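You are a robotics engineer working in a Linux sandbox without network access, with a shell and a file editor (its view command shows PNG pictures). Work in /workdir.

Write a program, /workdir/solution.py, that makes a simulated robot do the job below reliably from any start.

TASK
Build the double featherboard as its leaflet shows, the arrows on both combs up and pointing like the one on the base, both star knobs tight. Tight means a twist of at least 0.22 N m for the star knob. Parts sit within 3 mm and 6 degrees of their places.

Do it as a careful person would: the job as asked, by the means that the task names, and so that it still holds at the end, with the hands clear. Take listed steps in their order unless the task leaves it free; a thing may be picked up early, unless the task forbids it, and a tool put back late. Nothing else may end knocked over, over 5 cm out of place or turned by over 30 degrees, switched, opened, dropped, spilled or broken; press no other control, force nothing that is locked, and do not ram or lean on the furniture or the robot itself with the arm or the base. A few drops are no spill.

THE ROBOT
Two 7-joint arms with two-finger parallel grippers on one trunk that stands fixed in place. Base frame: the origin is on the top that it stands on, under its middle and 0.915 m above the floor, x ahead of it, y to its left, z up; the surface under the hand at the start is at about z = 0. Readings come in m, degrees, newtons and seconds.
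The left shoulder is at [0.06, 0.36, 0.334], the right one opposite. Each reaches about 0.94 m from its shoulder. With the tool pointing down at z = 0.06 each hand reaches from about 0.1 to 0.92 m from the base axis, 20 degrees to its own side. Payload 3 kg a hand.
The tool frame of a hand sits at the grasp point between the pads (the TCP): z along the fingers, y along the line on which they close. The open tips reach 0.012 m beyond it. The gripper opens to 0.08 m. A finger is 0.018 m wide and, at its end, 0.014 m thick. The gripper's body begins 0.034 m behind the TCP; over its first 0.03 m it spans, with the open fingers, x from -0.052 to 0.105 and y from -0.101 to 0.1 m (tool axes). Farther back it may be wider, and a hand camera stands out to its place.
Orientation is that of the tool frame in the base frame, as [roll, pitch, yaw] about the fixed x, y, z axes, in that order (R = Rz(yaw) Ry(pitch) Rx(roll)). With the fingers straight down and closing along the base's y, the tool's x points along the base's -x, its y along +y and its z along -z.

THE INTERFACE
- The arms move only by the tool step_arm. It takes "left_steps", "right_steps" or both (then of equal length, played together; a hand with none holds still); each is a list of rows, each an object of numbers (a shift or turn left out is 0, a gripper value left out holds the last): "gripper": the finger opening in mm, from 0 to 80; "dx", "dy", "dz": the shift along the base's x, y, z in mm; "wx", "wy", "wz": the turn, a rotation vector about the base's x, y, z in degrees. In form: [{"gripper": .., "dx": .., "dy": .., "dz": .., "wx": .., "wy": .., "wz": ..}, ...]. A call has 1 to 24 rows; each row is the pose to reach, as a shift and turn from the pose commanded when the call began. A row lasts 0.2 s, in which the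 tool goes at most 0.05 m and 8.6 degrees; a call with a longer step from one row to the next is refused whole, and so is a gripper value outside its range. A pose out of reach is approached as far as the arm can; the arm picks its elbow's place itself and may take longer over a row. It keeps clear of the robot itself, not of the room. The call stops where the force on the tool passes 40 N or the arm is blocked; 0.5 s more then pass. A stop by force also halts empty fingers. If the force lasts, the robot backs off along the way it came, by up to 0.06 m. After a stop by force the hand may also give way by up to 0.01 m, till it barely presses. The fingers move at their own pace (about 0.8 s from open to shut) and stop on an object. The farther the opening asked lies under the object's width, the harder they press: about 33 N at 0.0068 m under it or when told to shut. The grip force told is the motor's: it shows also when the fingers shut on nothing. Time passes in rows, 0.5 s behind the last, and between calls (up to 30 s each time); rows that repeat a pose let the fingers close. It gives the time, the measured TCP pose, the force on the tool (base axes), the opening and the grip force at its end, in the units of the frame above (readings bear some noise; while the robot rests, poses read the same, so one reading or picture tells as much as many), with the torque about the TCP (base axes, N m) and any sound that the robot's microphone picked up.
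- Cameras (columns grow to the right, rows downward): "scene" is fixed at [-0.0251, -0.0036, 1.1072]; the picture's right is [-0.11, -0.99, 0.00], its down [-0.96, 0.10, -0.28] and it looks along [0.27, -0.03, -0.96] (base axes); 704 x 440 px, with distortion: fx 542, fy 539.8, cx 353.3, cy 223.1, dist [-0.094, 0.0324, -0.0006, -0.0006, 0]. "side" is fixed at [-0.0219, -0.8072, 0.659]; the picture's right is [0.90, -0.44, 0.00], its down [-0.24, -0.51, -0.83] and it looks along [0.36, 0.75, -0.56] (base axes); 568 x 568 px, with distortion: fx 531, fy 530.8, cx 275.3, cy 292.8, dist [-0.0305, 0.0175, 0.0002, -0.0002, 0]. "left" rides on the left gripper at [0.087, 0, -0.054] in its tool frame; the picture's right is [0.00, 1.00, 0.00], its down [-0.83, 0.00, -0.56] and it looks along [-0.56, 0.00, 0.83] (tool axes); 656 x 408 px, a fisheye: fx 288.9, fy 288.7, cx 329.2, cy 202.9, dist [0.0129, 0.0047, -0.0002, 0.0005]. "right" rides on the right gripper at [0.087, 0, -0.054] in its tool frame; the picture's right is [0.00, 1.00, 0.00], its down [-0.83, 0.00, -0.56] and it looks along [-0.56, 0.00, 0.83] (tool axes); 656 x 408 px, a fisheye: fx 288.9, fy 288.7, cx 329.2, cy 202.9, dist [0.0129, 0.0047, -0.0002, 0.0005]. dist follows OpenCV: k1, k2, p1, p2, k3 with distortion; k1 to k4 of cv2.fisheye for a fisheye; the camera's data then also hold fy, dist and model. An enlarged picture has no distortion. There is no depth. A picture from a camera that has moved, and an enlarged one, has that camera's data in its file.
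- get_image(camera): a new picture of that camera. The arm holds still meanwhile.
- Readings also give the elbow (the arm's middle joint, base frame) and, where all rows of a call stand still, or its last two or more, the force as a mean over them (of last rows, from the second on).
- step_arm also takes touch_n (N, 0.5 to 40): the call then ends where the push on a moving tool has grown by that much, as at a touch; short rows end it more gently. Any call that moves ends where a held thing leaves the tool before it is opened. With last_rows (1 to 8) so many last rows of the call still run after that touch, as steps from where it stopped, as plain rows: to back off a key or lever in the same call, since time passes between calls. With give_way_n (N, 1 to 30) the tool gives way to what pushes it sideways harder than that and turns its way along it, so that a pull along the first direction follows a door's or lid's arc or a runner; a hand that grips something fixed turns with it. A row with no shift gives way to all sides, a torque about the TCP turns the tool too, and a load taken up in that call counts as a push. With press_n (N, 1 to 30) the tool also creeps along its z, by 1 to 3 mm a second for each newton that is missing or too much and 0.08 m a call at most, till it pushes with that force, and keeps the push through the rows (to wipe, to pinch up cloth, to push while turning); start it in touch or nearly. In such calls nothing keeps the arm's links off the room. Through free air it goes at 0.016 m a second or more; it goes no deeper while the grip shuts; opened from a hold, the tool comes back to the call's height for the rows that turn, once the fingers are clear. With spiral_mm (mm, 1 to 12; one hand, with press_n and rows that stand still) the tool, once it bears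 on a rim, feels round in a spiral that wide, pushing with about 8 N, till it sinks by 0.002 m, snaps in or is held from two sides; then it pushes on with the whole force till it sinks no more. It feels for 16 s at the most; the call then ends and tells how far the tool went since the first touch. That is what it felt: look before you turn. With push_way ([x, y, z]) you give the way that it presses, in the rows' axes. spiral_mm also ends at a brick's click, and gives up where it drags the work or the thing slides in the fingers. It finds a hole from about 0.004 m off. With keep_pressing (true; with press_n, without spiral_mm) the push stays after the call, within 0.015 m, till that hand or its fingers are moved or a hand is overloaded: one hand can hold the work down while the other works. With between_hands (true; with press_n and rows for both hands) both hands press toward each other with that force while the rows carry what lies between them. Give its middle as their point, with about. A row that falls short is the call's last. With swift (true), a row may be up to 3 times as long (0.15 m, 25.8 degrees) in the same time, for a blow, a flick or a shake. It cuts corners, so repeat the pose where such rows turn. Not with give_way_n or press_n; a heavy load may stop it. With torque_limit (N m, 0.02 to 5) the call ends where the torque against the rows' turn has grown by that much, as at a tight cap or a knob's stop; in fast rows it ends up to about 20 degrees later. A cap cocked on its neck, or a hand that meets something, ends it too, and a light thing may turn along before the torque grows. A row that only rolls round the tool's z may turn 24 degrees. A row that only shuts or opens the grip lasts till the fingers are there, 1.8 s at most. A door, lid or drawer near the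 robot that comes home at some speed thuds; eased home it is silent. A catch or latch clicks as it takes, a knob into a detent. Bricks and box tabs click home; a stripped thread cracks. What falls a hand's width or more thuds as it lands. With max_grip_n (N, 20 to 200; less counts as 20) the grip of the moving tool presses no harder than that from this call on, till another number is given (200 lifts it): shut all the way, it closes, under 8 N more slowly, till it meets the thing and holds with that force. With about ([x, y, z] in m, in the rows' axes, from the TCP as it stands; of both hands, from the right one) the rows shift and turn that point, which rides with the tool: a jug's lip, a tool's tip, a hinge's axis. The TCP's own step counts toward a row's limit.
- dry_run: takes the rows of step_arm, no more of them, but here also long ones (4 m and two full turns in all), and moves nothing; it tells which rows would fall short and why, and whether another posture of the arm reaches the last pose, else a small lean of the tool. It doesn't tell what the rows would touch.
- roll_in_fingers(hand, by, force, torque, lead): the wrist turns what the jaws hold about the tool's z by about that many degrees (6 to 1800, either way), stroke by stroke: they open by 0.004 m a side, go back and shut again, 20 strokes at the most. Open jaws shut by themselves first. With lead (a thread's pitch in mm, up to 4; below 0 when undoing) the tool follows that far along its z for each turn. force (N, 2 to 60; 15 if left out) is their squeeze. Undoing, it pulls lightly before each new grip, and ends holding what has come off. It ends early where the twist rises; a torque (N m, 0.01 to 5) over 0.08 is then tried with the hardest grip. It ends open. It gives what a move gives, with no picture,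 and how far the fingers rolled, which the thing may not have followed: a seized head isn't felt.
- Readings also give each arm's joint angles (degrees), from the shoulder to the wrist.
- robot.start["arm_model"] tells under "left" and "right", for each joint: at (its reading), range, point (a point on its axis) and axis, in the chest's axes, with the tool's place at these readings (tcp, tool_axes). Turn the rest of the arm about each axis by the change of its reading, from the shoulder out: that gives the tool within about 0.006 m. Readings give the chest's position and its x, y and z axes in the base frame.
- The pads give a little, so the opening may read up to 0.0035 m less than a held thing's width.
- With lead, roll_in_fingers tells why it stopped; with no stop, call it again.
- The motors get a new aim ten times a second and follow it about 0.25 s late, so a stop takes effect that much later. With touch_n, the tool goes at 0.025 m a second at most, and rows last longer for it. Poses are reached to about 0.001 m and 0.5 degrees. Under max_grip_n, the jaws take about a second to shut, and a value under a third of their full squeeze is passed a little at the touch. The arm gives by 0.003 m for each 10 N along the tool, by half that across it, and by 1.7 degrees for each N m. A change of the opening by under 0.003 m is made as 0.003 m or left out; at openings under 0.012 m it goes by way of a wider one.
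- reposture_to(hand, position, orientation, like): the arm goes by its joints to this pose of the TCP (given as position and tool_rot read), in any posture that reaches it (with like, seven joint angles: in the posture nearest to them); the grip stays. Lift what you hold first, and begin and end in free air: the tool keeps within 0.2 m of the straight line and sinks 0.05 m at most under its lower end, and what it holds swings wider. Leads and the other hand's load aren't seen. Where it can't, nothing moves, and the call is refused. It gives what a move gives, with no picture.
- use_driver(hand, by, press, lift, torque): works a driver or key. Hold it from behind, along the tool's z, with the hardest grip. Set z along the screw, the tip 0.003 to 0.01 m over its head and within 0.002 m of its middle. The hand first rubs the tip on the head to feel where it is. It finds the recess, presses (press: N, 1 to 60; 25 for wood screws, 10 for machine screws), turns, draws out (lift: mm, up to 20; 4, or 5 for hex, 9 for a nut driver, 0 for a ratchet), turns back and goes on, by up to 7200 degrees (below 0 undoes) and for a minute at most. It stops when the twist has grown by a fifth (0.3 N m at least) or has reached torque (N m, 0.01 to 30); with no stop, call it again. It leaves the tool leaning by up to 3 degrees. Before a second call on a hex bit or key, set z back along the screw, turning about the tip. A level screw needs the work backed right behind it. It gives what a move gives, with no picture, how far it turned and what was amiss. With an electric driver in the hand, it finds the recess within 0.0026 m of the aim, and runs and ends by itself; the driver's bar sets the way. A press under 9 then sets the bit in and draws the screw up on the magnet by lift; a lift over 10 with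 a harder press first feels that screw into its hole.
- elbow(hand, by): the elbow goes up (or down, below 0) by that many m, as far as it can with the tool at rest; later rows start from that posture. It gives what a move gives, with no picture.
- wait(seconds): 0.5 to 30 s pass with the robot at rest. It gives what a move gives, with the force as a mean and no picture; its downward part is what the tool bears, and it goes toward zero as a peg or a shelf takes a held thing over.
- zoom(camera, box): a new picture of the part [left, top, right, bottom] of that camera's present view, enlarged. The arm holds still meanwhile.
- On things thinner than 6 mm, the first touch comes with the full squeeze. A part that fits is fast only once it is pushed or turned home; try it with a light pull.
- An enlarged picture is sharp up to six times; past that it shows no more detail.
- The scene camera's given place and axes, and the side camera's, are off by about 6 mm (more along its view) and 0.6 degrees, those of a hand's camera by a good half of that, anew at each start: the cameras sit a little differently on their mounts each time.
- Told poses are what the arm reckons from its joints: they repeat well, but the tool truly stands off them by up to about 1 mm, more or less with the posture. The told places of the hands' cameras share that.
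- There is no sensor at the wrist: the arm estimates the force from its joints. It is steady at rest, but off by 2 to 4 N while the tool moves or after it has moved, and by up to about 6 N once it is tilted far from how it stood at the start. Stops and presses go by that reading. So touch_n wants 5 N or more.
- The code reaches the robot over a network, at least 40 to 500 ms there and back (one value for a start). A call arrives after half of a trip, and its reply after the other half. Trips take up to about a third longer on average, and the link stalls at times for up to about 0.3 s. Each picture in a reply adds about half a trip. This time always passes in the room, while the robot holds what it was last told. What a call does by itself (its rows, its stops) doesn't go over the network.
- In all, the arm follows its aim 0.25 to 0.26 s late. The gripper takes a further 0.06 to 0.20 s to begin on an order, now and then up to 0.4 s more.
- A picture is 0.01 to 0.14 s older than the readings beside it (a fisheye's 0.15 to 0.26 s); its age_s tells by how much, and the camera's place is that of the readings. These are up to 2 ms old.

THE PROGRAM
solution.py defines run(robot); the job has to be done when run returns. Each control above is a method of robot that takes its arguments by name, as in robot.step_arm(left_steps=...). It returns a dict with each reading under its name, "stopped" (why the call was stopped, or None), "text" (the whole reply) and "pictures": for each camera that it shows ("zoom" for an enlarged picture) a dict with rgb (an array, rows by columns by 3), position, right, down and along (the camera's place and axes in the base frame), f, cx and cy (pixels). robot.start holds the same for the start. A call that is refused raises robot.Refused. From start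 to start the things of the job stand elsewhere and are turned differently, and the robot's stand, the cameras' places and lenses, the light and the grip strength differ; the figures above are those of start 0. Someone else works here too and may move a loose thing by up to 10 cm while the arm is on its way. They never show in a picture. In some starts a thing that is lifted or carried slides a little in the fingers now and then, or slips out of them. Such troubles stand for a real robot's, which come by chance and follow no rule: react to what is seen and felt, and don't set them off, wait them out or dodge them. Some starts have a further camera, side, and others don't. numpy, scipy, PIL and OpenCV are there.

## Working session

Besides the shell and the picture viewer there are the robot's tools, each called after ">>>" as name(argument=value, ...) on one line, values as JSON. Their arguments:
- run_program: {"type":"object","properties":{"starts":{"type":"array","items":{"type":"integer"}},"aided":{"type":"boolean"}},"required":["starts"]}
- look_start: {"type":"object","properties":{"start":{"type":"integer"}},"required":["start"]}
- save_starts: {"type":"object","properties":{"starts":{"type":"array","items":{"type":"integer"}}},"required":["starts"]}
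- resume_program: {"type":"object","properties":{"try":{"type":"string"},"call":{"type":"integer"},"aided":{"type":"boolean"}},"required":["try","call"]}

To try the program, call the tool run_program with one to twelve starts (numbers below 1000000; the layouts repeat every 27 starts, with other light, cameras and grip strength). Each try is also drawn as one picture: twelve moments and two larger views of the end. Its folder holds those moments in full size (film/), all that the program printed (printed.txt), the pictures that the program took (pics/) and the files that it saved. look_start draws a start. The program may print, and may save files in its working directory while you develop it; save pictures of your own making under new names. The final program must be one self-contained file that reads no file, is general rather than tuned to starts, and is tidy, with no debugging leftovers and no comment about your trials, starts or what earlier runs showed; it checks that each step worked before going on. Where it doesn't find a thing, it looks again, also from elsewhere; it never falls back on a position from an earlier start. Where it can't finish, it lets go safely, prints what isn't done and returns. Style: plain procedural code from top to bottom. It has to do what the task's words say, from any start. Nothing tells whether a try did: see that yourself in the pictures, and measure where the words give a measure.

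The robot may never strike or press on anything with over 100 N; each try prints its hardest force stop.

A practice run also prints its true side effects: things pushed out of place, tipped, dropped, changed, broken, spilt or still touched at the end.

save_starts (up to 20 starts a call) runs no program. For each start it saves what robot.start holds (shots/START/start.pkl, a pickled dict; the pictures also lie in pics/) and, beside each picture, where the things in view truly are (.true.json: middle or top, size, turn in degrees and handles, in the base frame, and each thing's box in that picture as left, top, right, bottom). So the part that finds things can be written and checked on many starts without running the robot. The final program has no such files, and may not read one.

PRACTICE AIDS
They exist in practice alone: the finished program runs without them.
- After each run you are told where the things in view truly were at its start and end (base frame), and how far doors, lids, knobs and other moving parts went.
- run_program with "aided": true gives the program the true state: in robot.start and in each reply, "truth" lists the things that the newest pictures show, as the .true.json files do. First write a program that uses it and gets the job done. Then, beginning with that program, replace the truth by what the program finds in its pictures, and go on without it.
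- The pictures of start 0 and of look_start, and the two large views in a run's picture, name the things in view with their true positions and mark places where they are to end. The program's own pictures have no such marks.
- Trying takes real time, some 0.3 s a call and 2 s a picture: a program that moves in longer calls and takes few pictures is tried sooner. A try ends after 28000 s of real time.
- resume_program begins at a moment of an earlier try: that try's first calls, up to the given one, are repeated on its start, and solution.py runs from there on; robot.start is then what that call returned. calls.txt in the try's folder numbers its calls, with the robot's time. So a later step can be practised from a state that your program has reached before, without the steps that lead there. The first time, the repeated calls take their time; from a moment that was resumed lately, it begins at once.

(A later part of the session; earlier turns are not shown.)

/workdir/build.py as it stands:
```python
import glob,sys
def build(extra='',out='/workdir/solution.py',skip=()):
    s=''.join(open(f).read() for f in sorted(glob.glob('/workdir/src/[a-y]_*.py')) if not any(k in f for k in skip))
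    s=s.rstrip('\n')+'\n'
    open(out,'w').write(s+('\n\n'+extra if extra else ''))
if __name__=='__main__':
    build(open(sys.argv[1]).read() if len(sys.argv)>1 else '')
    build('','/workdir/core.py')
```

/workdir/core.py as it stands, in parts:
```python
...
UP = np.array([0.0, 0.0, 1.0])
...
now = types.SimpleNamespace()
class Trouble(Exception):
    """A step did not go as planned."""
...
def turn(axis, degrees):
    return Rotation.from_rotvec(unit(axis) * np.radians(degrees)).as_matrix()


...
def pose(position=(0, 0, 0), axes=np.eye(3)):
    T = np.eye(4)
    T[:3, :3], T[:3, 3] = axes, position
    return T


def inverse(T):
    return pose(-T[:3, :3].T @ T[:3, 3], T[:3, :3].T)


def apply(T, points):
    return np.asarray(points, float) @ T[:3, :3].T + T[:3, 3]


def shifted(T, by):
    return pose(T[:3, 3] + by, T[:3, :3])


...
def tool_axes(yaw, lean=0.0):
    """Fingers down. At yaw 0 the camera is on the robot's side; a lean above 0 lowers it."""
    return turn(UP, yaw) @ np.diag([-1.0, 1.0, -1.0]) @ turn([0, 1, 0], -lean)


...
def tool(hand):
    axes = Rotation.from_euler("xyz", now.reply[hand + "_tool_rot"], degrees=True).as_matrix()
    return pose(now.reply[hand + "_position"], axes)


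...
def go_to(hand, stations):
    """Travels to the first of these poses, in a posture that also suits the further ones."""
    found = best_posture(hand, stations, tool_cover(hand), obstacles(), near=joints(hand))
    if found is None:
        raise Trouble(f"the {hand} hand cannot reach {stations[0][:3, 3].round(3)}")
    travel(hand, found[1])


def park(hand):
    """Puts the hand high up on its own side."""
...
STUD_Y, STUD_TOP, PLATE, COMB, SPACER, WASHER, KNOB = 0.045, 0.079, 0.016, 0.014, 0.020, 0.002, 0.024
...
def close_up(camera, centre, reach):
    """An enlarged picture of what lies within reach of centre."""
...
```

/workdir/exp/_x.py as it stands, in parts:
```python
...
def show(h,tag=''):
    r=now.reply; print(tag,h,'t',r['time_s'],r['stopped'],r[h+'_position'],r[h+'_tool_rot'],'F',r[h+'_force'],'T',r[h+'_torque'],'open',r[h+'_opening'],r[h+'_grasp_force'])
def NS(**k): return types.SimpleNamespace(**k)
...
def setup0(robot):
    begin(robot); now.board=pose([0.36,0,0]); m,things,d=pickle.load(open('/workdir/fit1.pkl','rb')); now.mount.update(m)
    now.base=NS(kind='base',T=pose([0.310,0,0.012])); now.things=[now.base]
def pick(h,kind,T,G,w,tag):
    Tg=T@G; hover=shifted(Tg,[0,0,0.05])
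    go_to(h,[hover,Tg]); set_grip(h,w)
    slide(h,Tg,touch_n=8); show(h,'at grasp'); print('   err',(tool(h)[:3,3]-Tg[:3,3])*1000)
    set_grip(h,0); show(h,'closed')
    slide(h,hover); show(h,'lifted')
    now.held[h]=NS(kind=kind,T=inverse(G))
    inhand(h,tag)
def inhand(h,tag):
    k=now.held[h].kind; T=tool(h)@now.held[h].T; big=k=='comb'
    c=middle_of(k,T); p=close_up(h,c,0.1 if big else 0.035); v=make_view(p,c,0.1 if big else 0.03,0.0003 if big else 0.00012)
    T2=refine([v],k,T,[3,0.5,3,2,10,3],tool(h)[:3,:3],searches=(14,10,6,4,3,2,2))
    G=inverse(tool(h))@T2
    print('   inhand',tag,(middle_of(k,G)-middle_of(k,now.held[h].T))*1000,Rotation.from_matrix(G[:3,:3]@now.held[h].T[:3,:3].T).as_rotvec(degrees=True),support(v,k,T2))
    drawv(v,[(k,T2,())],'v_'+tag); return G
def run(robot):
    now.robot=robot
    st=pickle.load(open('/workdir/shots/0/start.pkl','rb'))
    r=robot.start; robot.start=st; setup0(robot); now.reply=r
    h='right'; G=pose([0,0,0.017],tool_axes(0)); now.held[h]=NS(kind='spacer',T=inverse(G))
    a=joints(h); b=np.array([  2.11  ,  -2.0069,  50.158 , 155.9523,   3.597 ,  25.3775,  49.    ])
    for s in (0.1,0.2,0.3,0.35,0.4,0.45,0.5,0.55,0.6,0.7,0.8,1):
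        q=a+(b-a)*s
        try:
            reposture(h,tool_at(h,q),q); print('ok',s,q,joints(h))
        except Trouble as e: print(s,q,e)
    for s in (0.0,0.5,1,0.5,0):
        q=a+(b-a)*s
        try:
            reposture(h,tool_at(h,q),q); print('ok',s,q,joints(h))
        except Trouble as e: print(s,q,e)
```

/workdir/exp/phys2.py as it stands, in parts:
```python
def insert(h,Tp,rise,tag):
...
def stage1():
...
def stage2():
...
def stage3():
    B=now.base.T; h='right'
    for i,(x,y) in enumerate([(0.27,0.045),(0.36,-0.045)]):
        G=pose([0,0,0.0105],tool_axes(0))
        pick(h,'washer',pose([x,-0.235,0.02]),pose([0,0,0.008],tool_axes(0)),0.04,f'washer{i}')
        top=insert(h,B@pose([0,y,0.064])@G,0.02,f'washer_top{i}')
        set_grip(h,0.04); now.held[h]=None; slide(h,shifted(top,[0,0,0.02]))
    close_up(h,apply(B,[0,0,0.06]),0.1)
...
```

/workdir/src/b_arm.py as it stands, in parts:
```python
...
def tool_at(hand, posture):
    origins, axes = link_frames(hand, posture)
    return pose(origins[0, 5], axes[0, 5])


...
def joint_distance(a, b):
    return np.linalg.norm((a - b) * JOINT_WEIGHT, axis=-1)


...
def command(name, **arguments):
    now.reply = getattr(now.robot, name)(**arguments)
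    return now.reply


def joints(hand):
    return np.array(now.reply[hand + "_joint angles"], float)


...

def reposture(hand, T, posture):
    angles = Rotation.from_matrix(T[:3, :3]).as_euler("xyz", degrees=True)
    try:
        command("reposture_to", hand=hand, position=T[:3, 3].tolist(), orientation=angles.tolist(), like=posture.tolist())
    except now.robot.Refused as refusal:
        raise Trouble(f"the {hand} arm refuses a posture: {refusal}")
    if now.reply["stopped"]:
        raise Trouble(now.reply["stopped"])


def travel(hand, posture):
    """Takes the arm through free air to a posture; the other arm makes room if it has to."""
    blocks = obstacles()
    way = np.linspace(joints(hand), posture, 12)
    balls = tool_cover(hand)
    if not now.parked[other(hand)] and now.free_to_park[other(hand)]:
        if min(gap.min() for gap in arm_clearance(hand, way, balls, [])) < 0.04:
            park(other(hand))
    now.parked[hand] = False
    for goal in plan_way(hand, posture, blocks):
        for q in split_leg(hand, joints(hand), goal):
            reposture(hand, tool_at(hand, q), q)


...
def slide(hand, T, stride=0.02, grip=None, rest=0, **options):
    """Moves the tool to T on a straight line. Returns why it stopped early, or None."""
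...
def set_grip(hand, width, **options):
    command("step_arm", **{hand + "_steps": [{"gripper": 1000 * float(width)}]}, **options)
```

>>> resume_program(try="007_start0", call=35)

```text
start 0: the program ran to its end; ended at 99 s after 17 calls; force stops 0; side effects: none; picture: runs/009_start0/film.png
truly, at the start (base frame, m): maple featherboard comb middle [0.285, 0.234, 0.027], turned -90.0 degrees; aluminium spacer middle [0.45, -0.34, 0.022], turned -113.0 degrees; brass washer middle [0.27, -0.235, 0.021], turned 180.0 degrees; maple featherboard comb middle [0.415, 0.234, 0.027], turned -90.0 degrees; aluminium spacer middle [0.311, -0.369, 0.022], turned -108.0 degrees; brass washer middle [0.36, -0.235, 0.021], turned 180.0 degrees; star knob middle [0.211, -0.208, 0.024], turned -163.0 degrees; star knob middle [0.367, -0.086, 0.024], turned 94.0 degrees; trivet leaflet middle [0.631, -0.2, 0.133], turned -90.0 degrees; fixings box latch middle [0.464, -0.691, 0.141], turned to 0.0 degrees (shut 0.0, open 100.0); ear defenders middle [0.58, -0.516, 0.041], turned -90.0 degrees; featherboard leaflet middle [0.638, 0.24, 0.133], turned -91.0 degrees; steel bench weight middle [0.32, -0.641, 0.101], turned -90.0 degrees; dowel box lid middle [0.32, -0.641, 0.068], turned -96.0 degrees; blue kit board middle [0.36, 0.0, 0.01], turned -90.0 degrees; featherboard base middle [0.287, 0.0, 0.051], turned -90.0 degrees
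truly, at the end (base frame, m): maple featherboard comb middle [0.325, -0.001, 0.035], turned -90.0 degrees; aluminium spacer middle [0.31, 0.045, 0.052], turned -112.0 degrees; brass washer middle [0.27, -0.235, 0.021], turned 180.0 degrees; maple featherboard comb middle [0.415, 0.234, 0.027], turned -90.0 degrees; aluminium spacer middle [0.442, -0.11, 0.022], turned -95.0 degrees; brass washer middle [0.36, -0.235, 0.021], turned 180.0 degrees; star knob middle [0.211, -0.208, 0.024], turned -163.0 degrees; star knob middle [0.368, -0.086, 0.024], turned 91.0 degrees; dowel box lid middle [0.32, -0.641, 0.068], turned -96.0 degrees; steel bench weight middle [0.32, -0.641, 0.101], turned -90.0 degrees; dowel box middle [0.32, -0.641, 0.03], turned -96.0 degrees; ear defenders middle [0.58, -0.516, 0.041], turned -90.0 degrees; trivet leaflet middle [0.631, -0.2, 0.133], turned -90.0 degrees; fixings box latch middle [0.464, -0.691, 0.141], turned to 0.0 degrees (shut 0.0, open 100.0); featherboard base middle [0.287, 0.0, 0.051], turned -90.0 degrees; blue kit board middle [0.36, 0.0, 0.01], turned -90.0 degrees
truly, parts that move: fixings box latch turns from 0 (shut) to 100 (open) degrees: 0 at the start, 0 to 0 on the way, 0 at the end
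ok 0.1 [ -36.689    13.2993   49.0258  154.1952  130.4997  -15.0122 -120.47  ] [ -36.4   13.2   48.4  153.9  131.7  -15.  -122. ]
ok 0.2 [ -32.378    11.5986   49.1516  154.3905  116.3994  -10.5245 -101.64  ] [-31.4  10.9  48.8 155.4 113.3 -10.1 -97.6]
ok 0.3 [-28.067    9.8979  49.2774 154.5857 102.2991  -6.0368 -82.81  ] [-26.4   9.7  47.5 154.2 104.1  -5.7 -84.7]
ok 0.35 [-25.9115   9.0476  49.3403 154.6833  95.249   -3.7929 -73.395 ] [-28.    9.3  51.5 154.9  93.9  -4.2 -72.2]
ok 0.4 [-23.756    8.1972  49.4032 154.7809  88.1988  -1.549  -63.98  ] [-21.6   7.8  47.3 154.9  87.8  -1.  -63.6]
ok 0.45 [-21.6005   7.3469  49.4661 154.8785  81.1487   0.6949 -54.565 ] [-19.9   7.3  47.8 154.7  81.9   0.6 -55.1]
ok 0.5 [-19.445    6.4965  49.529  154.9762  74.0985   2.9387 -45.15  ] [-17.3   6.2  47.4 155.   74.1   3.1 -44.9]
ok 0.55 [-17.2895   5.6462  49.5919 155.0738  67.0483   5.1826 -35.735 ] [-14.6   5.5  47.1 155.   67.6   5.1 -35.9]
ok 0.6 [-15.134    4.7959  49.6548 155.1714  59.9982   7.4265 -26.32  ] [-12.2   4.7  46.8 155.   61.3   7.6 -27.6]
ok 0.7 [-10.823    3.0952  49.7806 155.3666  45.8979  11.9142  -7.49  ] [ -7.    2.9  46.2 155.4  46.9  12.   -8.3]
ok 0.8 [ -6.512    1.3945  49.9064 155.5618  31.7976  16.402   11.34  ] [ -3.    1.3  46.4 155.5  32.9  16.7  10.2]
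ok 1 [  2.11    -2.0069  50.158  155.9523   3.597   25.3775  49.    ] [  1.9  -2.3  50.5 156.2   4.   25.1  48.5]
0.0 [ -41.    15.    48.9  154.   144.6  -19.5 -139.3] the right arm refuses a posture: it found no way there; nothing moved
0.5 [-19.445    6.4965  49.529  154.9762  74.0985   2.9387 -45.15  ] stopped (right hand): the held thing left the tool; the commanded pose is now the measured one
ok 1 [  2.11    -2.0069  50.158  155.9523   3.597   25.3775  49.    ] [  4.7  -1.9  47.5 156.1   2.9  25.1  49.6]
ok 0.5 [-19.445    6.4965  49.529  154.9762  74.0985   2.9387 -45.15  ] [-20.9   6.5  51.  155.1  73.6   2.9 -44.9]
ok 0 [ -41.    15.    48.9  154.   144.6  -19.5 -139.3] [ -43.    15.7   51.5  154.3  141.8  -20.1 -136.2]
```

```bash
cd /workdir && cat runs/009_start0/printed.txt
```

```text
ok 0.1 [ -36.689    13.2993   49.0258  154.1952  130.4997  -15.0122 -120.47  ] [ -36.4   13.2   48.4  153.9  131.7  -15.  -122. ]
ok 0.2 [ -32.378    11.5986   49.1516  154.3905  116.3994  -10.5245 -101.64  ] [-31.4  10.9  48.8 155.4 113.3 -10.1 -97.6]
ok 0.3 [-28.067    9.8979  49.2774 154.5857 102.2991  -6.0368 -82.81  ] [-26.4   9.7  47.5 154.2 104.1  -5.7 -84.7]
ok 0.35 [-25.9115   9.0476  49.3403 154.6833  95.249   -3.7929 -73.395 ] [-28.    9.3  51.5 154.9  93.9  -4.2 -72.2]
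ok 0.4 [-23.756    8.1972  49.4032 154.7809  88.1988  -1.549  -63.98  ] [-21.6   7.8  47.3 154.9  87.8  -1.  -63.6]
ok 0.45 [-21.6005   7.3469  49.4661 154.8785  81.1487   0.6949 -54.565 ] [-19.9   7.3  47.8 154.7  81.9   0.6 -55.1]
ok 0.5 [-19.445    6.4965  49.529  154.9762  74.0985   2.9387 -45.15  ] [-17.3   6.2  47.4 155.   74.1   3.1 -44.9]
ok 0.55 [-17.2895   5.6462  49.5919 155.0738  67.0483   5.1826 -35.735 ] [-14.6   5.5  47.1 155.   67.6   5.1 -35.9]
ok 0.6 [-15.134    4.7959  49.6548 155.1714  59.9982   7.4265 -26.32  ] [-12.2   4.7  46.8 155.   61.3   7.6 -27.6]
ok 0.7 [-10.823    3.0952  49.7806 155.3666  45.8979  11.9142  -7.49  ] [ -7.    2.9  46.2 155.4  46.9  12.   -8.3]
ok 0.8 [ -6.512    1.3945  49.9064 155.5618  31.7976  16.402   11.34  ] [ -3.    1.3  46.4 155.5  32.9  16.7  10.2]
ok 1 [  2.11    -2.0069  50.158  155.9523   3.597   25.3775  49.    ] [  1.9  -2.3  50.5 156.2   4.   25.1  48.5]
0.0 [ -41.    15.    48.9  154.   144.6  -19.5 -139.3] the right arm refuses a posture: it found no way there; nothing moved
0.5 [-19.445    6.4965  49.529  154.9762  74.0985   2.9387 -45.15  ] stopped (right hand): the held thing left the tool; the commanded pose is now the measured one
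ok 1 [  2.11    -2.0069  50.158  155.9523   3.597   25.3775  49.    ] [  4.7  -1.9  47.5 156.1   2.9  25.1  49.6]
ok 0.5 [-19.445    6.4965  49.529  154.9762  74.0985   2.9387 -45.15  ] [-20.9   6.5  51.  155.1  73.6   2.9 -44.9]
ok 0 [ -41.    15.    48.9  154.   144.6  -19.5 -139.3] [ -43.    15.7   51.5  154.3  141.8  -20.1 -136.2]
```

View /workdir/runs/009_start0/film.png

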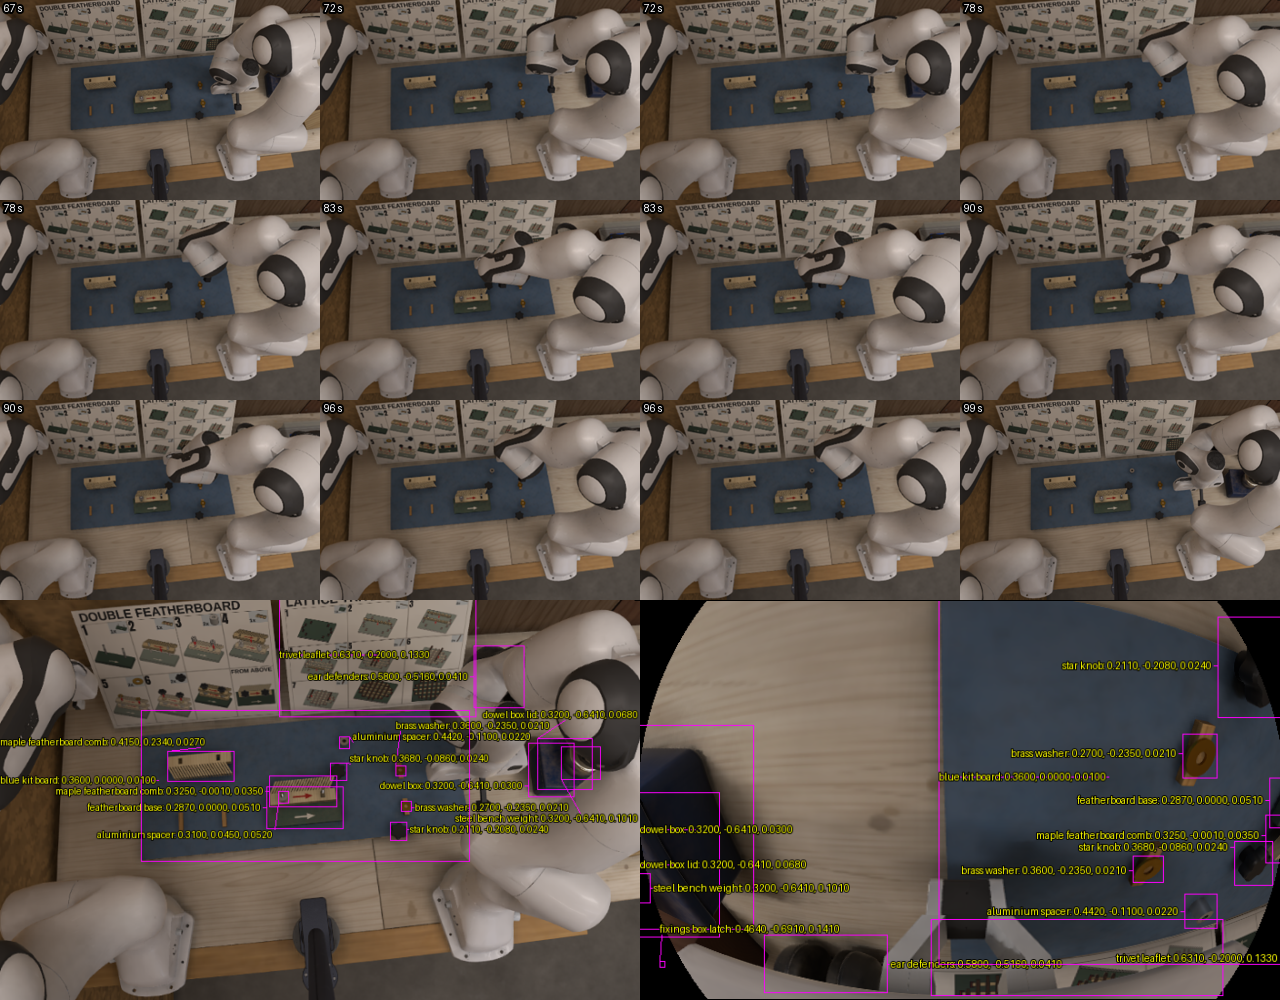

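```bash
cd /workdir && tail -18 runs/009_start0/calls.txt
```

```text
34 67.3 s step_arm
35 68.9 s step_arm
36 70.5 s reposture_to
37 72.3 s reposture_to
38 73.9 s reposture_to
39 75.1 s reposture_to
40 76.5 s reposture_to
41 77.8 s reposture_to
42 79.1 s reposture_to
43 80.4 s reposture_to
44 81.8 s reposture_to
45 83.4 s reposture_to
46 85.0 s reposture_to
47 86.9 s reposture_to
48 89.9 s reposture_to
49 92.3 s reposture_to
50 95.7 s reposture_to
51 99.0 s reposture_to
```

```bash
cd /workdir && python3 - <<'EOF'
import re
s=open('src/b_arm.py').read()
old=s[s.index('def reposture('):s.index('def travel(')]
new='''def reposture(hand, posture):
    """Goes by the joints to a posture; a way that the robot refuses as a whole is taken in halves."""
    T, start = tool_at(hand, posture), joints(hand)
    angles = Rotation.from_matrix(T[:3, :3]).as_euler("xyz", degrees=True)
    try:
        command("reposture_to", hand=hand, position=T[:3, 3].tolist(), orientation=angles.tolist(), like=posture.tolist())
    except now.robot.Refused as refusal:
        if joint_distance(start, posture) < 12:
            raise Trouble(f"the {hand} arm refuses a posture: {refusal}")
        reposture(hand, (start + posture) / 2)
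        reposture(hand, posture)
    if now.reply["stopped"]:
        raise Trouble(now.reply["stopped"])


'''
s=s.replace(old,new).replace("reposture(hand, tool_at(hand, q), q)","reposture(hand, q)")
open('src/b_arm.py','w').write(s)
s=open('exp/common.py').read()
s+='''def resume0(robot):
    st=pickle.load(open('/workdir/shots/0/start.pkl','rb'))
    r=robot.start; robot.start=st; setup0(robot); now.reply=r
'''
open('exp/common.py','w').write(s)
s=open('exp/phys2.py').read()
s=s[:s.index('def run(')]
open('exp/phys2lib.py','w').write(s)
EOF
cat > exp/t1.py <<'EOF'
def run(robot):
    resume0(robot); B=now.base.T; now.parked['left']=True
    h='right'; G=pose([0,0,0.017],tool_axes(0)); now.held[h]=NS(kind='spacer',T=inverse(G))
    top=insert(h,shifted(B@pose([0,-0.045,PLATE+COMB])@G,[0.002,0.002,0]),0.054,'spacer_top1')
    set_grip(h,0.04); now.held[h]=None; slide(h,top)
    stage2(); stage3()
EOF
cat exp/common.py exp/phys2lib.py exp/t1.py > exp/_x.py; python3 build.py exp/_x.py
```

```text
(no output)
```

>>> resume_program(try="007_start0", call=35)

```text
start 0: the program ran to its end; ended at 209 s after 73 calls; force stops 0; side effects: none; picture: runs/010_start0/film.png
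truly, at the start (base frame, m): maple featherboard comb middle [0.285, 0.234, 0.027], turned -90.0 degrees; aluminium spacer middle [0.45, -0.34, 0.022], turned -113.0 degrees; brass washer middle [0.27, -0.235, 0.021], turned 180.0 degrees; maple featherboard comb middle [0.415, 0.234, 0.027], turned -90.0 degrees; aluminium spacer middle [0.311, -0.369, 0.022], turned -108.0 degrees; brass washer middle [0.36, -0.235, 0.021], turned 180.0 degrees; star knob middle [0.211, -0.208, 0.024], turned -163.0 degrees; star knob middle [0.367, -0.086, 0.024], turned 94.0 degrees; trivet leaflet middle [0.631, -0.2, 0.133], turned -90.0 degrees; fixings box latch middle [0.464, -0.691, 0.141], turned to 0.0 degrees (shut 0.0, open 100.0); ear defenders middle [0.58, -0.516, 0.041], turned -90.0 degrees; featherboard leaflet middle [0.638, 0.24, 0.133], turned -91.0 degrees; steel bench weight middle [0.32, -0.641, 0.101], turned -90.0 degrees; dowel box lid middle [0.32, -0.641, 0.068], turned -96.0 degrees; blue kit board middle [0.36, 0.0, 0.01], turned -90.0 degrees; featherboard base middle [0.287, 0.0, 0.051], turned -90.0 degrees
truly, at the end (base frame, m): maple featherboard comb middle [0.325, -0.001, 0.035], turned -90.0 degrees; aluminium spacer middle [0.31, 0.045, 0.052], turned -112.0 degrees; brass washer middle [0.311, 0.045, 0.078], turned -168.0 degrees; maple featherboard comb middle [0.325, 0.0, 0.069], turned -90.0 degrees; aluminium spacer middle [0.31, -0.045, 0.052], turned -107.0 degrees; brass washer middle [0.311, -0.045, 0.078], turned -178.0 degrees; star knob middle [0.211, -0.208, 0.024], turned -163.0 degrees; star knob middle [0.368, -0.086, 0.024], turned 91.0 degrees; featherboard base middle [0.287, 0.0, 0.051], turned -90.0 degrees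; blue kit board middle [0.36, 0.0, 0.01], turned -90.0 degrees; trivet leaflet middle [0.631, -0.2, 0.133], turned -90.0 degrees; featherboard leaflet middle [0.638, 0.24, 0.133], turned -91.0 degrees
truly, parts that move: fixings box latch turns from 0 (shut) to 100 (open) degrees: 0 at the start, 0 to 0 on the way, 0 at the end
laced right t 148.6 stopped in row 2 (right hand): the force on the tool changed by as much as was asked; the commanded pose now lies on the row's line, as far along as the tool got [0.3247, 0.0002, 0.078] [179.8, 0.0, -90.0] F [-0.9, -0.4, 0.6] T [-0.07, -0.17, -0.08] open 0.0554 32.7
   err [0.2 0.2 0. ]
at grasp right t 162.3 None [0.2703, -0.2354, 0.028] [179.9, 0.0, -180.0] F [-0.2, 0.3, 0.7] T [-0.01, -0.27, 0.05] open 0.0399 0.1
   err [ 0.3 -0.4  0. ]
closed right t 163.6 None [0.2701, -0.2353, 0.0281] [180.0, 0.0, -180.0] F [-0.2, 0.3, 1.4] T [-0.01, -0.28, 0.07] open 0.0228 32.8
lifted right t 165.1 None [0.2698, -0.235, 0.0778] [-180.0, -0.1, 180.0] F [-0.5, -0.4, 0.3] T [0.03, -0.19, -0.15] open 0.0224 33.0
   inhand washer0 [-0.059 -0.131  0.221] [ 0.0528 -0.0596  0.0001] (np.float64(0.8074624668220378), 72)
top right t 179.4 None [0.3099, 0.0445, 0.1063] [-179.9, -0.3, 180.0] F [0.6, 1.0, 0.7] T [-0.24, -0.05, -0.12] open 0.0224 33.2
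   err [-0.1 -0.5 -0.2]
   inhand washer_top0 [ 0.0136 -0.2801  0.4429] [ 0.0454 -0.0573  0.0001] (np.float64(0.7163588653638088), 69)
placed right t 182.1 stopped in row 1 (right hand): the force on the tool changed by as much as was asked; the commanded pose now lies on the row's line, as far along as the tool got [0.3103, 0.0446, 0.0883] [-179.9, 0.2, -180.0] F [-0.7, 0.3, 2.3] T [-0.09, -0.28, -0.01] open 0.0224 33.0
   err [ 0.3 -0.4  1.8]
at grasp right t 192.0 None [0.3601, -0.2347, 0.0287] [180.0, 0.2, 180.0] F [0.4, 0.5, 1.5] T [0.02, -0.03, 0.05] open 0.0396 0.0
   err [0.1 0.3 0.7]
closed right t 193.5 None [0.3597, -0.2349, 0.0285] [180.0, 0.2, 180.0] F [0.5, 0.5, 1.8] T [0.02, -0.02, 0.04] open 0.0228 32.8
lifted right t 195.1 None [0.3602, -0.235, 0.0782] [180.0, 0.2, 180.0] F [-0.1, -1.4, 0.1] T [0.18, -0.1, -0.04] open 0.0228 33.4
   inhand washer1 [-0.2888 -0.0347  0.5001] [-0.6923  0.3629  0.0094] (np.float64(0.8783709979506877), 72)
top right t 202.4 None [0.3102, -0.0447, 0.1068] [180.0, 0.3, 179.9] F [-0.9, 0.4, 1.1] T [-0.23, -0.33, -0.07] open 0.0228 33.1
   err [0.2 0.3 0.3]
   inhand washer_top1 [-0.0533  0.396   0.0603] [-0.7003  0.3373  0.0088] (np.float64(0.7554624797560976), 75)
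placed right t 205.2 stopped in row 2 (right hand): the force on the tool changed by as much as was asked; the commanded pose now lies on the row's line, as far along as the tool got [0.31, -0.0442, 0.0884] [-180.0, -0.2, -179.6] F [-0.5, -0.8, 2.7] T [0.04, -0.44, -0.04] open 0.0228 33.3
   err [0.  0.8 1.9]
```

```bash
cd /workdir && cat runs/010_start0/printed.txt
```

```text
top right t 79.0 None [0.3127, -0.0435, 0.1124] [179.9, -0.2, -179.8] F [-0.5, 0.0, 1.2] T [0.0, -0.23, 0.06] open 0.0208 33.2
   err [ 0.7 -0.5 -0.6]
   inhand spacer_top1 [-0.1892 -0.0224 -0.2324] [-0.0162  0.4148  0.0003] (np.float64(0.9136750787626104), 73)
placed right t 81.3 stopped in row 1 (right hand): the force on the tool changed by as much as was asked; the commanded pose now lies on the row's line, as far along as the tool got [0.3128, -0.0431, 0.1071] [179.9, -0.2, -179.8] F [0.1, -0.4, 2.5] T [-0.01, -0.07, 0.03] open 0.0208 33.6
   err [ 0.8 -0.1 48.1]
spiral right t 90.2 stopped in row 3 (right hand): it sank and bears again, or is held from two sides; the commanded pose is now the measured one [0.3098, -0.0451, 0.0589] [-179.7, 0.3, 179.7] F [0.1, 0.2, 1.0] T [-0.09, -0.03, 0.02] open 0.0208 33.4
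]
right_elbow: [0.182, -0.2641, 0.6221]
right joints allow a turn about the tool's z of: [110.0, -310.0]
the right tool went since the first touch: [-0.0035, -0.0023, -0.0483]
chest position: [0.0, -0.0, 0.334]
chest axes: [[1.0, 0.0, 0.0], [0.0, 1.0, 0.0], [0.0, 0.0, 1.0]]
stopped in row 3 (right hand): it sank and bears again, or is held from two sides; the commanded pose is now the measured one
   err [-2.2 -2.1 -0.1]
-0.03 90 90 0 26.06505449918487 14.068967829803583 36.660562419937534 53.24895132894139
-0.03 90 90 180 26.06505449918487 14.068967829803583 37.6959686165427 54.65941031615566
-0.03 90 90 270 26.06505449918487 14.068967829803583 60.95238855620593 59.5977599287039
-0.03 90 -90 0 26.06505449918487 31.46967198916585 36.660562419937534 53.248951328940265
-0.03 90 -90 180 26.06505449918487 31.46967198916585 37.6959686165427 54.65941031615346
-0.03 90 -90 270 26.06505449918487 31.46967198916585 60.95238855620593 244.7666989823762
-0.03 -90 90 0 6.0797871664504655 14.068967829803583 36.660562419937825 53.24895132894139
-0.03 -90 90 90 6.0797871664504655 14.068967829803583 54.889752367221426 216.60553351762866
-0.03 -90 90 180 6.0797871664504655 14.068967829803583 37.695968616542416 54.65941031615566
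-0.03 -90 90 270 6.0797871664504655 14.068967829803583 121.47663134408629 59.5977599287039
-0.03 -90 -90 0 6.0797871664504655 31.46967198916585 36.660562419937825 53.248951328940265
-0.03 -90 -90 90 6.0797871664504655 31.46967198916585 54.889752367221426 58.83803111577315
-0.03 -90 -90 180 6.0797871664504655 31.46967198916585 37.695968616542416 54.65941031615346
-0.03 -90 -90 270 6.0797871664504655 31.46967198916585 121.47663134408629 244.7666989823762
0.03 90 90 0 13.113091163802835 14.068967829803583 60.909487928929025 53.24895132894139
0.03 90 90 180 13.113091163802835 14.068967829803583 52.609290516800854 54.65941031615566
0.03 90 90 270 13.113091163802835 14.068967829803583 34.12558707714282 59.5977599287039
0.03 90 -90 0 13.113091163802835 31.46967198916585 60.909487928929025 53.248951328940265
0.03 90 -90 180 13.113091163802835 31.46967198916585 52.609290516800854 54.65941031615346
0.03 90 -90 270 13.113091163802835 31.46967198916585 34.12558707714282 244.7666989823762
0.03 -90 90 0 11.214009811470731 14.068967829803583 60.909487928928954 53.24895132894139
0.03 -90 90 90 11.214009811470731 14.068967829803583 38.98204395843851 216.60553351762866
0.03 -90 90 180 11.214009811470731 14.068967829803583 52.60929051680102 54.65941031615566
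0.03 -90 -90 0 11.214009811470731 31.46967198916585 60.909487928928954 53.248951328940265
0.03 -90 -90 90 11.214009811470731 31.46967198916585 38.98204395843851 58.83803111577315
0.03 -90 -90 180 11.214009811470731 31.46967198916585 52.60929051680102 54.65941031615346
at grasp left t 104.4 None [0.4144, 0.2052, 0.0358] [179.6, -0.3, 90.1] F [-0.2, 0.7, 1.3] T [0.13, -0.03, 0.0] open 0.0799 0.1
   err [-0.1  0.2 -0.2]
closed left t 106.5 None [0.4144, 0.2051, 0.0359] [179.6, -0.3, 90.1] F [-0.4, 0.8, 1.3] T [0.12, 0.01, -0.05] open 0.0554 32.8
lifted left t 108.0 None [0.4142, 0.2052, 0.0858] [-179.7, 0.1, 89.7] F [-0.3, 1.2, -0.7] T [-0.09, -0.03, -0.17] open 0.0554 32.8
   inhand comb2 [-0.249  -0.0116  0.656 ] [ 0.5432 -0.2787  0.4723] (np.float64(0.6554986421200287), 172)
solution.py:389: UserWarning: Gimbal lock detected. Setting third angle to zero since it is not possible to uniquely determine all angles.
  travel(hand, found[1])
at comb right t 126.4 None [0.4648, -0.0165, 0.3002] [57.1, 90.0, 147.1] F [1.1, -1.3, 1.2] T [-0.25, -0.18, 0.08] open 0.0799 0.0
 left t 126.4 None [0.4642, 0.002, 0.2704] [-168.8, -89.9, -101.4] F [1.0, -0.2, -2.2] T [-0.07, -0.05, -0.72] open 0.0554 33.2
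closed right t 128.4 None [0.4645, -0.0163, 0.3001] [53.2, 90.0, 143.1] F [0.6, -1.2, 1.3] T [-0.26, -0.17, 0.01] open 0.0554 32.7
 left t 128.4 None [0.4644, 0.0021, 0.2703] [-179.8, -89.9, -90.4] F [1.0, -0.3, -2.1] T [-0.12, -0.01, -0.67] open 0.0554 32.4
alone right t 130.6 None [0.4645, -0.0163, 0.3001] [50.1, 90.0, 140.1] F [1.1, -1.3, 1.4] T [-0.25, -0.16, 0.07] open 0.0554 32.7
   inhand comb2b [-1.0894 -0.4789  0.8462] [ 0.1375 -0.6001 -0.3064] (np.float64(0.6365295653652339), 209)
top right t 145.0 None [0.3245, -0.0003, 0.115] [179.8, 0.0, -90.0] F [-1.0, -0.2, 1.5] T [0.08, -0.19, -0.1] open 0.0554 32.8
   err [ 0.  -0.3  0. ]
   inhand comb2_top [-0.4583 -0.4229  0.6411] [-0.0848 -0.6541 -0.1343] (np.float64(0.6964134473313575), 206)
placed right t 148.6 stopped in row 2 (right hand): the force on the tool changed by as much as was asked; the commanded pose now lies on the row's line, as far along as the tool got [0.3247, 0.0002, 0.078] [179.8, 0.0, -90.0] F [-0.9, -0.4, 0.6] T [-0.07, -0.17, -0.08] open 0.0554 32.7
   err [0.2 0.2 0. ]
at grasp right t 162.3 None [0.2703, -0.2354, 0.028] [179.9, 0.0, -180.0] F [-0.2, 0.3, 0.7] T [-0.01, -0.27, 0.05] open 0.0399 0.1
   err [ 0.3 -0.4  0. ]
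closed right t 163.6 None [0.2701, -0.2353, 0.0281] [180.0, 0.0, -180.0] F [-0.2, 0.3, 1.4] T [-0.01, -0.28, 0.07] open 0.0228 32.8
lifted right t 165.1 None [0.2698, -0.235, 0.0778] [-180.0, -0.1, 180.0] F [-0.5, -0.4, 0.3] T [0.03, -0.19, -0.15] open 0.0224 33.0
   inhand washer0 [-0.059 -0.131  0.221] [ 0.0528 -0.0596  0.0001] (np.float64(0.8074624668220378), 72)
top right t 179.4 None [0.3099, 0.0445, 0.1063] [-179.9, -0.3, 180.0] F [0.6, 1.0, 0.7] T [-0.24, -0.05, -0.12] open 0.0224 33.2
   err [-0.1 -0.5 -0.2]
   inhand washer_top0 [ 0.0136 -0.2801  0.4429] [ 0.0454 -0.0573  0.0001] (np.float64(0.7163588653638088), 69)
placed right t 182.1 stopped in row 1 (right hand): the force on the tool changed by as much as was asked; the commanded pose now lies on the row's line, as far along as the tool got [0.3103, 0.0446, 0.0883] [-179.9, 0.2, -180.0] F [-0.7, 0.3, 2.3] T [-0.09, -0.28, -0.01] open 0.0224 33.0
   err [ 0.3 -0.4  1.8]
at grasp right t 192.0 None [0.3601, -0.2347, 0.0287] [180.0, 0.2, 180.0] F [0.4, 0.5, 1.5] T [0.02, -0.03, 0.05] open 0.0396 0.0
   err [0.1 0.3 0.7]
closed right t 193.5 None [0.3597, -0.2349, 0.0285] [180.0, 0.2, 180.0] F [0.5, 0.5, 1.8] T [0.02, -0.02, 0.04] open 0.0228 32.8
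lifted right t 195.1 None [0.3602, -0.235, 0.0782] [180.0, 0.2, 180.0] F [-0.1, -1.4, 0.1] T [0.18, -0.1, -0.04] open 0.0228 33.4
   inhand washer1 [-0.2888 -0.0347  0.5001] [-0.6923  0.3629  0.0094] (np.float64(0.8783709979506877), 72)
top right t 202.4 None [0.3102, -0.0447, 0.1068] [180.0, 0.3, 179.9] F [-0.9, 0.4, 1.1] T [-0.23, -0.33, -0.07] open 0.0228 33.1
   err [0.2 0.3 0.3]
   inhand washer_top1 [-0.0533  0.396   0.0603] [-0.7003  0.3373  0.0088] (np.float64(0.7554624797560976), 75)
placed right t 205.2 stopped in row 2 (right hand): the force on the tool changed by as much as was asked; the commanded pose now lies on the row's line, as far along as the tool got [0.31, -0.0442, 0.0884] [-180.0, -0.2, -179.6] F [-0.5, -0.8, 2.7] T [0.04, -0.44, -0.04] open 0.0228 33.3
   err [0.  0.8 1.9]
```

```bash
cd /workdir && tail -3 runs/010_start0/calls.txt; cat > exp/t1.py <<'EOF'
def txt():
    print('   |',' | '.join(l for l in now.reply['text'].split('\n') if not any(l.startswith(k) for k in ('left_','right_','chest','time_s'))), [k for k in now.reply if not k.startswith(('left_','right_','chest'))])
def run(robot):
    resume0(robot); B=now.base.T; now.parked['left']=True
    now.things+=[NS(kind='comb',T=B@pose([0,0,0.05]))]
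    park('right'); h='left'
    T=pose([0.211,-0.208,0.012],turn(UP,47))
    G=pose([0,0,0.021],tool_axes(-90))
    pick(h,'knob',T,G,0.06,'knob')
    G=pose([0,0,0.021],tool_axes(0))
    Tp=B@pose([0,0.045,0.079])@G; top=shifted(Tp,[0,0,0.006])
    go_to(h,[shifted(top,[0,0,0.02]),Tp]); slide(h,top,rest=1); show(h,'top'); inhand(h,'knobtop')
    slide(h,shifted(Tp,[0,0,-0.008]),touch_n=8); show(h,'touch'); txt()
    print('mouth z',tool(h)[2,3]-0.021)
    close_up('side',apply(B,[0,0.045,0.07]),0.05)
    for k in range(2):
        command('roll_in_fingers',hand=h,by=720,lead=1.25,force=15,torque=0.3); show(h,'rolled'); txt()
        close_up('side',apply(B,[0,0.045,0.07]),0.05); close_up(h,apply(B,[0,0.045,0.09]),0.04)
EOF
cat exp/common.py exp/phys2lib.py exp/t1.py > exp/_x.py; python3 build.py exp/_x.py
```

```text
103 206.6 s step_arm
104 208.2 s step_arm
105 208.6 s zoom
```

>>> resume_program(try="010_start0", call=104)

```text
start 0: the program ran to its end; ended at 332 s after 21 calls; force stops 0; side effects: none; picture: runs/011_start0/film.png
truly, at the start (base frame, m): maple featherboard comb middle [0.285, 0.234, 0.027], turned -90.0 degrees; aluminium spacer middle [0.45, -0.34, 0.022], turned -113.0 degrees; brass washer middle [0.27, -0.235, 0.021], turned 180.0 degrees; maple featherboard comb middle [0.415, 0.234, 0.027], turned -90.0 degrees; aluminium spacer middle [0.311, -0.369, 0.022], turned -108.0 degrees; brass washer middle [0.36, -0.235, 0.021], turned 180.0 degrees; star knob middle [0.211, -0.208, 0.024], turned -163.0 degrees; star knob middle [0.367, -0.086, 0.024], turned 94.0 degrees; trivet leaflet middle [0.631, -0.2, 0.133], turned -90.0 degrees; fixings box latch middle [0.464, -0.691, 0.141], turned to 0.0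 degrees (shut 0.0, open 100.0); ear defenders middle [0.58, -0.516, 0.041], turned -90.0 degrees; featherboard leaflet middle [0.638, 0.24, 0.133], turned -91.0 degrees; steel bench weight middle [0.32, -0.641, 0.101], turned -90.0 degrees; dowel box lid middle [0.32, -0.641, 0.068], turned -96.0 degrees; blue kit board middle [0.36, 0.0, 0.01], turned -90.0 degrees; featherboard base middle [0.287, 0.0, 0.051], turned -90.0 degrees
truly, at the end (base frame, m): maple featherboard comb middle [0.325, 0.0, 0.035], turned -90.0 degrees; aluminium spacer middle [0.31, 0.045, 0.052], turned -112.0 degrees; brass washer middle [0.309, 0.046, 0.063], turned 180.0 degrees; maple featherboard comb middle [0.431, -0.09, 0.019], turned 78.0 degrees; aluminium spacer middle [0.31, -0.044, 0.052], turned -107.0 degrees; brass washer middle [0.31, -0.045, 0.063], turned -179.0 degrees; star knob middle [0.31, 0.045, 0.092], turned -119.0 degrees; star knob middle [0.368, -0.086, 0.024], turned 91.0 degrees; featherboard base middle [0.287, 0.0, 0.051], turned -90.0 degrees; blue kit board middle [0.36, 0.0, 0.01], turned -90.0 degrees; fixings box latch middle [0.464, -0.691, 0.141], turned to 0.0 degrees (shut 0.0, open 100.0); steel bench weight middle [0.32, -0.641, 0.101], turned -90.0 degrees; dowel box lid middle [0.32, -0.641, 0.068], turned -96.0 degrees; ear defenders middle [0.58, -0.516, 0.041], turned -90.0 degrees; featherboard leaflet middle [0.638, 0.24, 0.133], turned -91.0 degrees; dowel box middle [0.32, -0.641, 0.03], turned -96.0 degrees
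truly, parts that move: fixings box latch turns from 0 (shut) to 100 (open) degrees: 0 at the start, 0 to 0 on the way, 0 at the end
at grasp left t 219.1 None [0.2105, -0.2083, 0.0331] [180.0, -0.1, 137.3] F [0.4, 0.7, 1.0] T [-0.06, 0.14, -0.04] open 0.0601 0.0
   err [-0.5 -0.3  0.1]
closed left t 220.6 None [0.2105, -0.2083, 0.0332] [180.0, -0.1, 137.3] F [0.4, 0.8, 1.2] T [-0.08, 0.15, -0.03] open 0.0389 33.2
lifted left t 222.1 None [0.2108, -0.2072, 0.0828] [-179.9, 0.2, 136.7] F [-0.6, 1.7, -0.6] T [-0.07, -0.18, -0.32] open 0.0389 32.9
   inhand knob [-0.0376 -0.2961  0.9376] [-0.3473 -0.1635  0.273 ] (np.float64(0.5113915155723804), 163)
top left t 228.8 None [0.3099, 0.0456, 0.1183] [180.0, 0.0, -179.9] F [-1.0, 0.9, 0.0] T [-0.05, 0.01, 0.14] open 0.0389 33.0
   inhand knobtop [ 0.5655 -0.3229  0.4398] [-0.2687 -0.1696  0.421 ] (np.float64(0.48910877857791046), 163)
touch left t 231.3 stopped in row 1 (left hand): the force on the tool changed by as much as was asked; the commanded pose now lies on the row's line, as far along as the tool got [0.31, 0.0454, 0.1067] [180.0, 0.0, -179.9] F [-0.6, 0.4, 1.3] T [0.01, 0.01, -0.01] open 0.0389 32.5
   | left joints allow a turn about the tool's z of: [300.0, -60.0] | stopped in row 1 (left hand): the force on the tool changed by as much as was asked; the commanded pose now lies on the row's line, as far along as the tool got ['stopped', 'text', 'time_s', "left joints allow a turn about the tool's z of", 'stopped in row 1 (left hand)', 'pictures']
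mouth z 0.0857
rolled left t 275.9 None [0.31, 0.0455, 0.104] [179.8, 0.6, -0.3] F [-0.7, 1.3, 0.1] T [-0.08, -0.13, -0.18] open 0.0591 0.1
   | fingers rolled: 720.0 | strokes: 5 ['stopped', 'text', 'time_s', 'fingers rolled', 'strokes', 'pictures']
rolled left t 330.9 None [0.3099, 0.0453, 0.1009] [-179.7, 0.5, -0.5] F [0.1, 0.1, 0.1] T [-0.09, 0.22, -0.13] open 0.0601 0.1
   | fingers rolled: 720.0 | strokes: 6 ['stopped', 'text', 'time_s', 'fingers rolled', 'strokes', 'pictures']
```

```bash
cd /workdir && cat runs/011_start0/printed.txt; ls runs/011_start0/pics
```

```text
at grasp left t 219.1 None [0.2105, -0.2083, 0.0331] [180.0, -0.1, 137.3] F [0.4, 0.7, 1.0] T [-0.06, 0.14, -0.04] open 0.0601 0.0
   err [-0.5 -0.3  0.1]
closed left t 220.6 None [0.2105, -0.2083, 0.0332] [180.0, -0.1, 137.3] F [0.4, 0.8, 1.2] T [-0.08, 0.15, -0.03] open 0.0389 33.2
lifted left t 222.1 None [0.2108, -0.2072, 0.0828] [-179.9, 0.2, 136.7] F [-0.6, 1.7, -0.6] T [-0.07, -0.18, -0.32] open 0.0389 32.9
   inhand knob [-0.0376 -0.2961  0.9376] [-0.3473 -0.1635  0.273 ] (np.float64(0.5113915155723804), 163)
top left t 228.8 None [0.3099, 0.0456, 0.1183] [180.0, 0.0, -179.9] F [-1.0, 0.9, 0.0] T [-0.05, 0.01, 0.14] open 0.0389 33.0
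   inhand knobtop [ 0.5655 -0.3229  0.4398] [-0.2687 -0.1696  0.421 ] (np.float64(0.48910877857791046), 163)
touch left t 231.3 stopped in row 1 (left hand): the force on the tool changed by as much as was asked; the commanded pose now lies on the row's line, as far along as the tool got [0.31, 0.0454, 0.1067] [180.0, 0.0, -179.9] F [-0.6, 0.4, 1.3] T [0.01, 0.01, -0.01] open 0.0389 32.5
   | left joints allow a turn about the tool's z of: [300.0, -60.0] | stopped in row 1 (left hand): the force on the tool changed by as much as was asked; the commanded pose now lies on the row's line, as far along as the tool got ['stopped', 'text', 'time_s', "left joints allow a turn about the tool's z of", 'stopped in row 1 (left hand)', 'pictures']
mouth z 0.0857
rolled left t 275.9 None [0.31, 0.0455, 0.104] [179.8, 0.6, -0.3] F [-0.7, 1.3, 0.1] T [-0.08, -0.13, -0.18] open 0.0591 0.1
   | fingers rolled: 720.0 | strokes: 5 ['stopped', 'text', 'time_s', 'fingers rolled', 'strokes', 'pictures']
rolled left t 330.9 None [0.3099, 0.0453, 0.1009] [-179.7, 0.5, -0.5] F [0.1, 0.1, 0.1] T [-0.09, 0.22, -0.13] open 0.0601 0.1
   | fingers rolled: 720.0 | strokes: 6 ['stopped', 'text', 'time_s', 'fingers rolled', 'strokes', 'pictures']
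143_zoom.json
143_zoom.png
148_zoom.json
148_zoom.png
150_zoom.json
150_zoom.png
153_zoom.json
153_zoom.png
154_zoom.json
154_zoom.png
157_zoom.json
157_zoom.png
158_zoom.json
158_zoom.png
```

```bash
cd /workdir && cat > exp/t1.py <<'EOF'
def txt():
    print('   |',' | '.join(l for l in now.reply['text'].split('\n') if not any(l.startswith(k) for k in ('left_','right_','chest','time_s'))))
def run(robot):
    setup0(robot); B=now.base.T
    stage1(); stage2(); stage3()
    now.things+=[NS(kind='comb',T=B@pose([0,0,0.05]))]
    park('right'); h='left'
    T=pose([0.211,-0.208,0.012],turn(UP,47))
    G=pose([0,0,0.021],tool_axes(-90))
    pick(h,'knob',T,G,0.06,'knob')
    G=pose([0,0,0.021],tool_axes(0))
    Tp=B@pose([0,0.045,0.079])@G; top=shifted(Tp,[0,0,0.006])
    go_to(h,[shifted(top,[0,0,0.02]),Tp]); slide(h,top,rest=1); show(h,'top'); inhand(h,'knobtop')
    slide(h,shifted(Tp,[0,0,-0.008]),touch_n=8); show(h,'touch'); txt()
    print('mouth z',tool(h)[2,3]-0.021)
    close_up('side',apply(B,[0,0.045,0.07]),0.05)
    for k in range(3):
        command('roll_in_fingers',hand=h,by=1800 if k<2 else 120,lead=1.25,force=15,torque=0.35); show(h,'rolled'); txt()
        close_up('side',apply(B,[0,0.045,0.07]),0.05); close_up(h,apply(B,[0,0.045,0.09]),0.04)
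    set_grip(h,0); show(h,'closed')
    command('step_arm',left_steps=[dict(wz=-1.0*k) for k in range(1,25)],torque_limit=0.4); show(h,'twist'); txt()
    command('wait',seconds=0.5); show(h,'wait')
EOF
cat exp/common.py exp/phys2lib.py exp/t1.py > exp/_x.py; python3 build.py exp/_x.py
```

```text
(no output)
```

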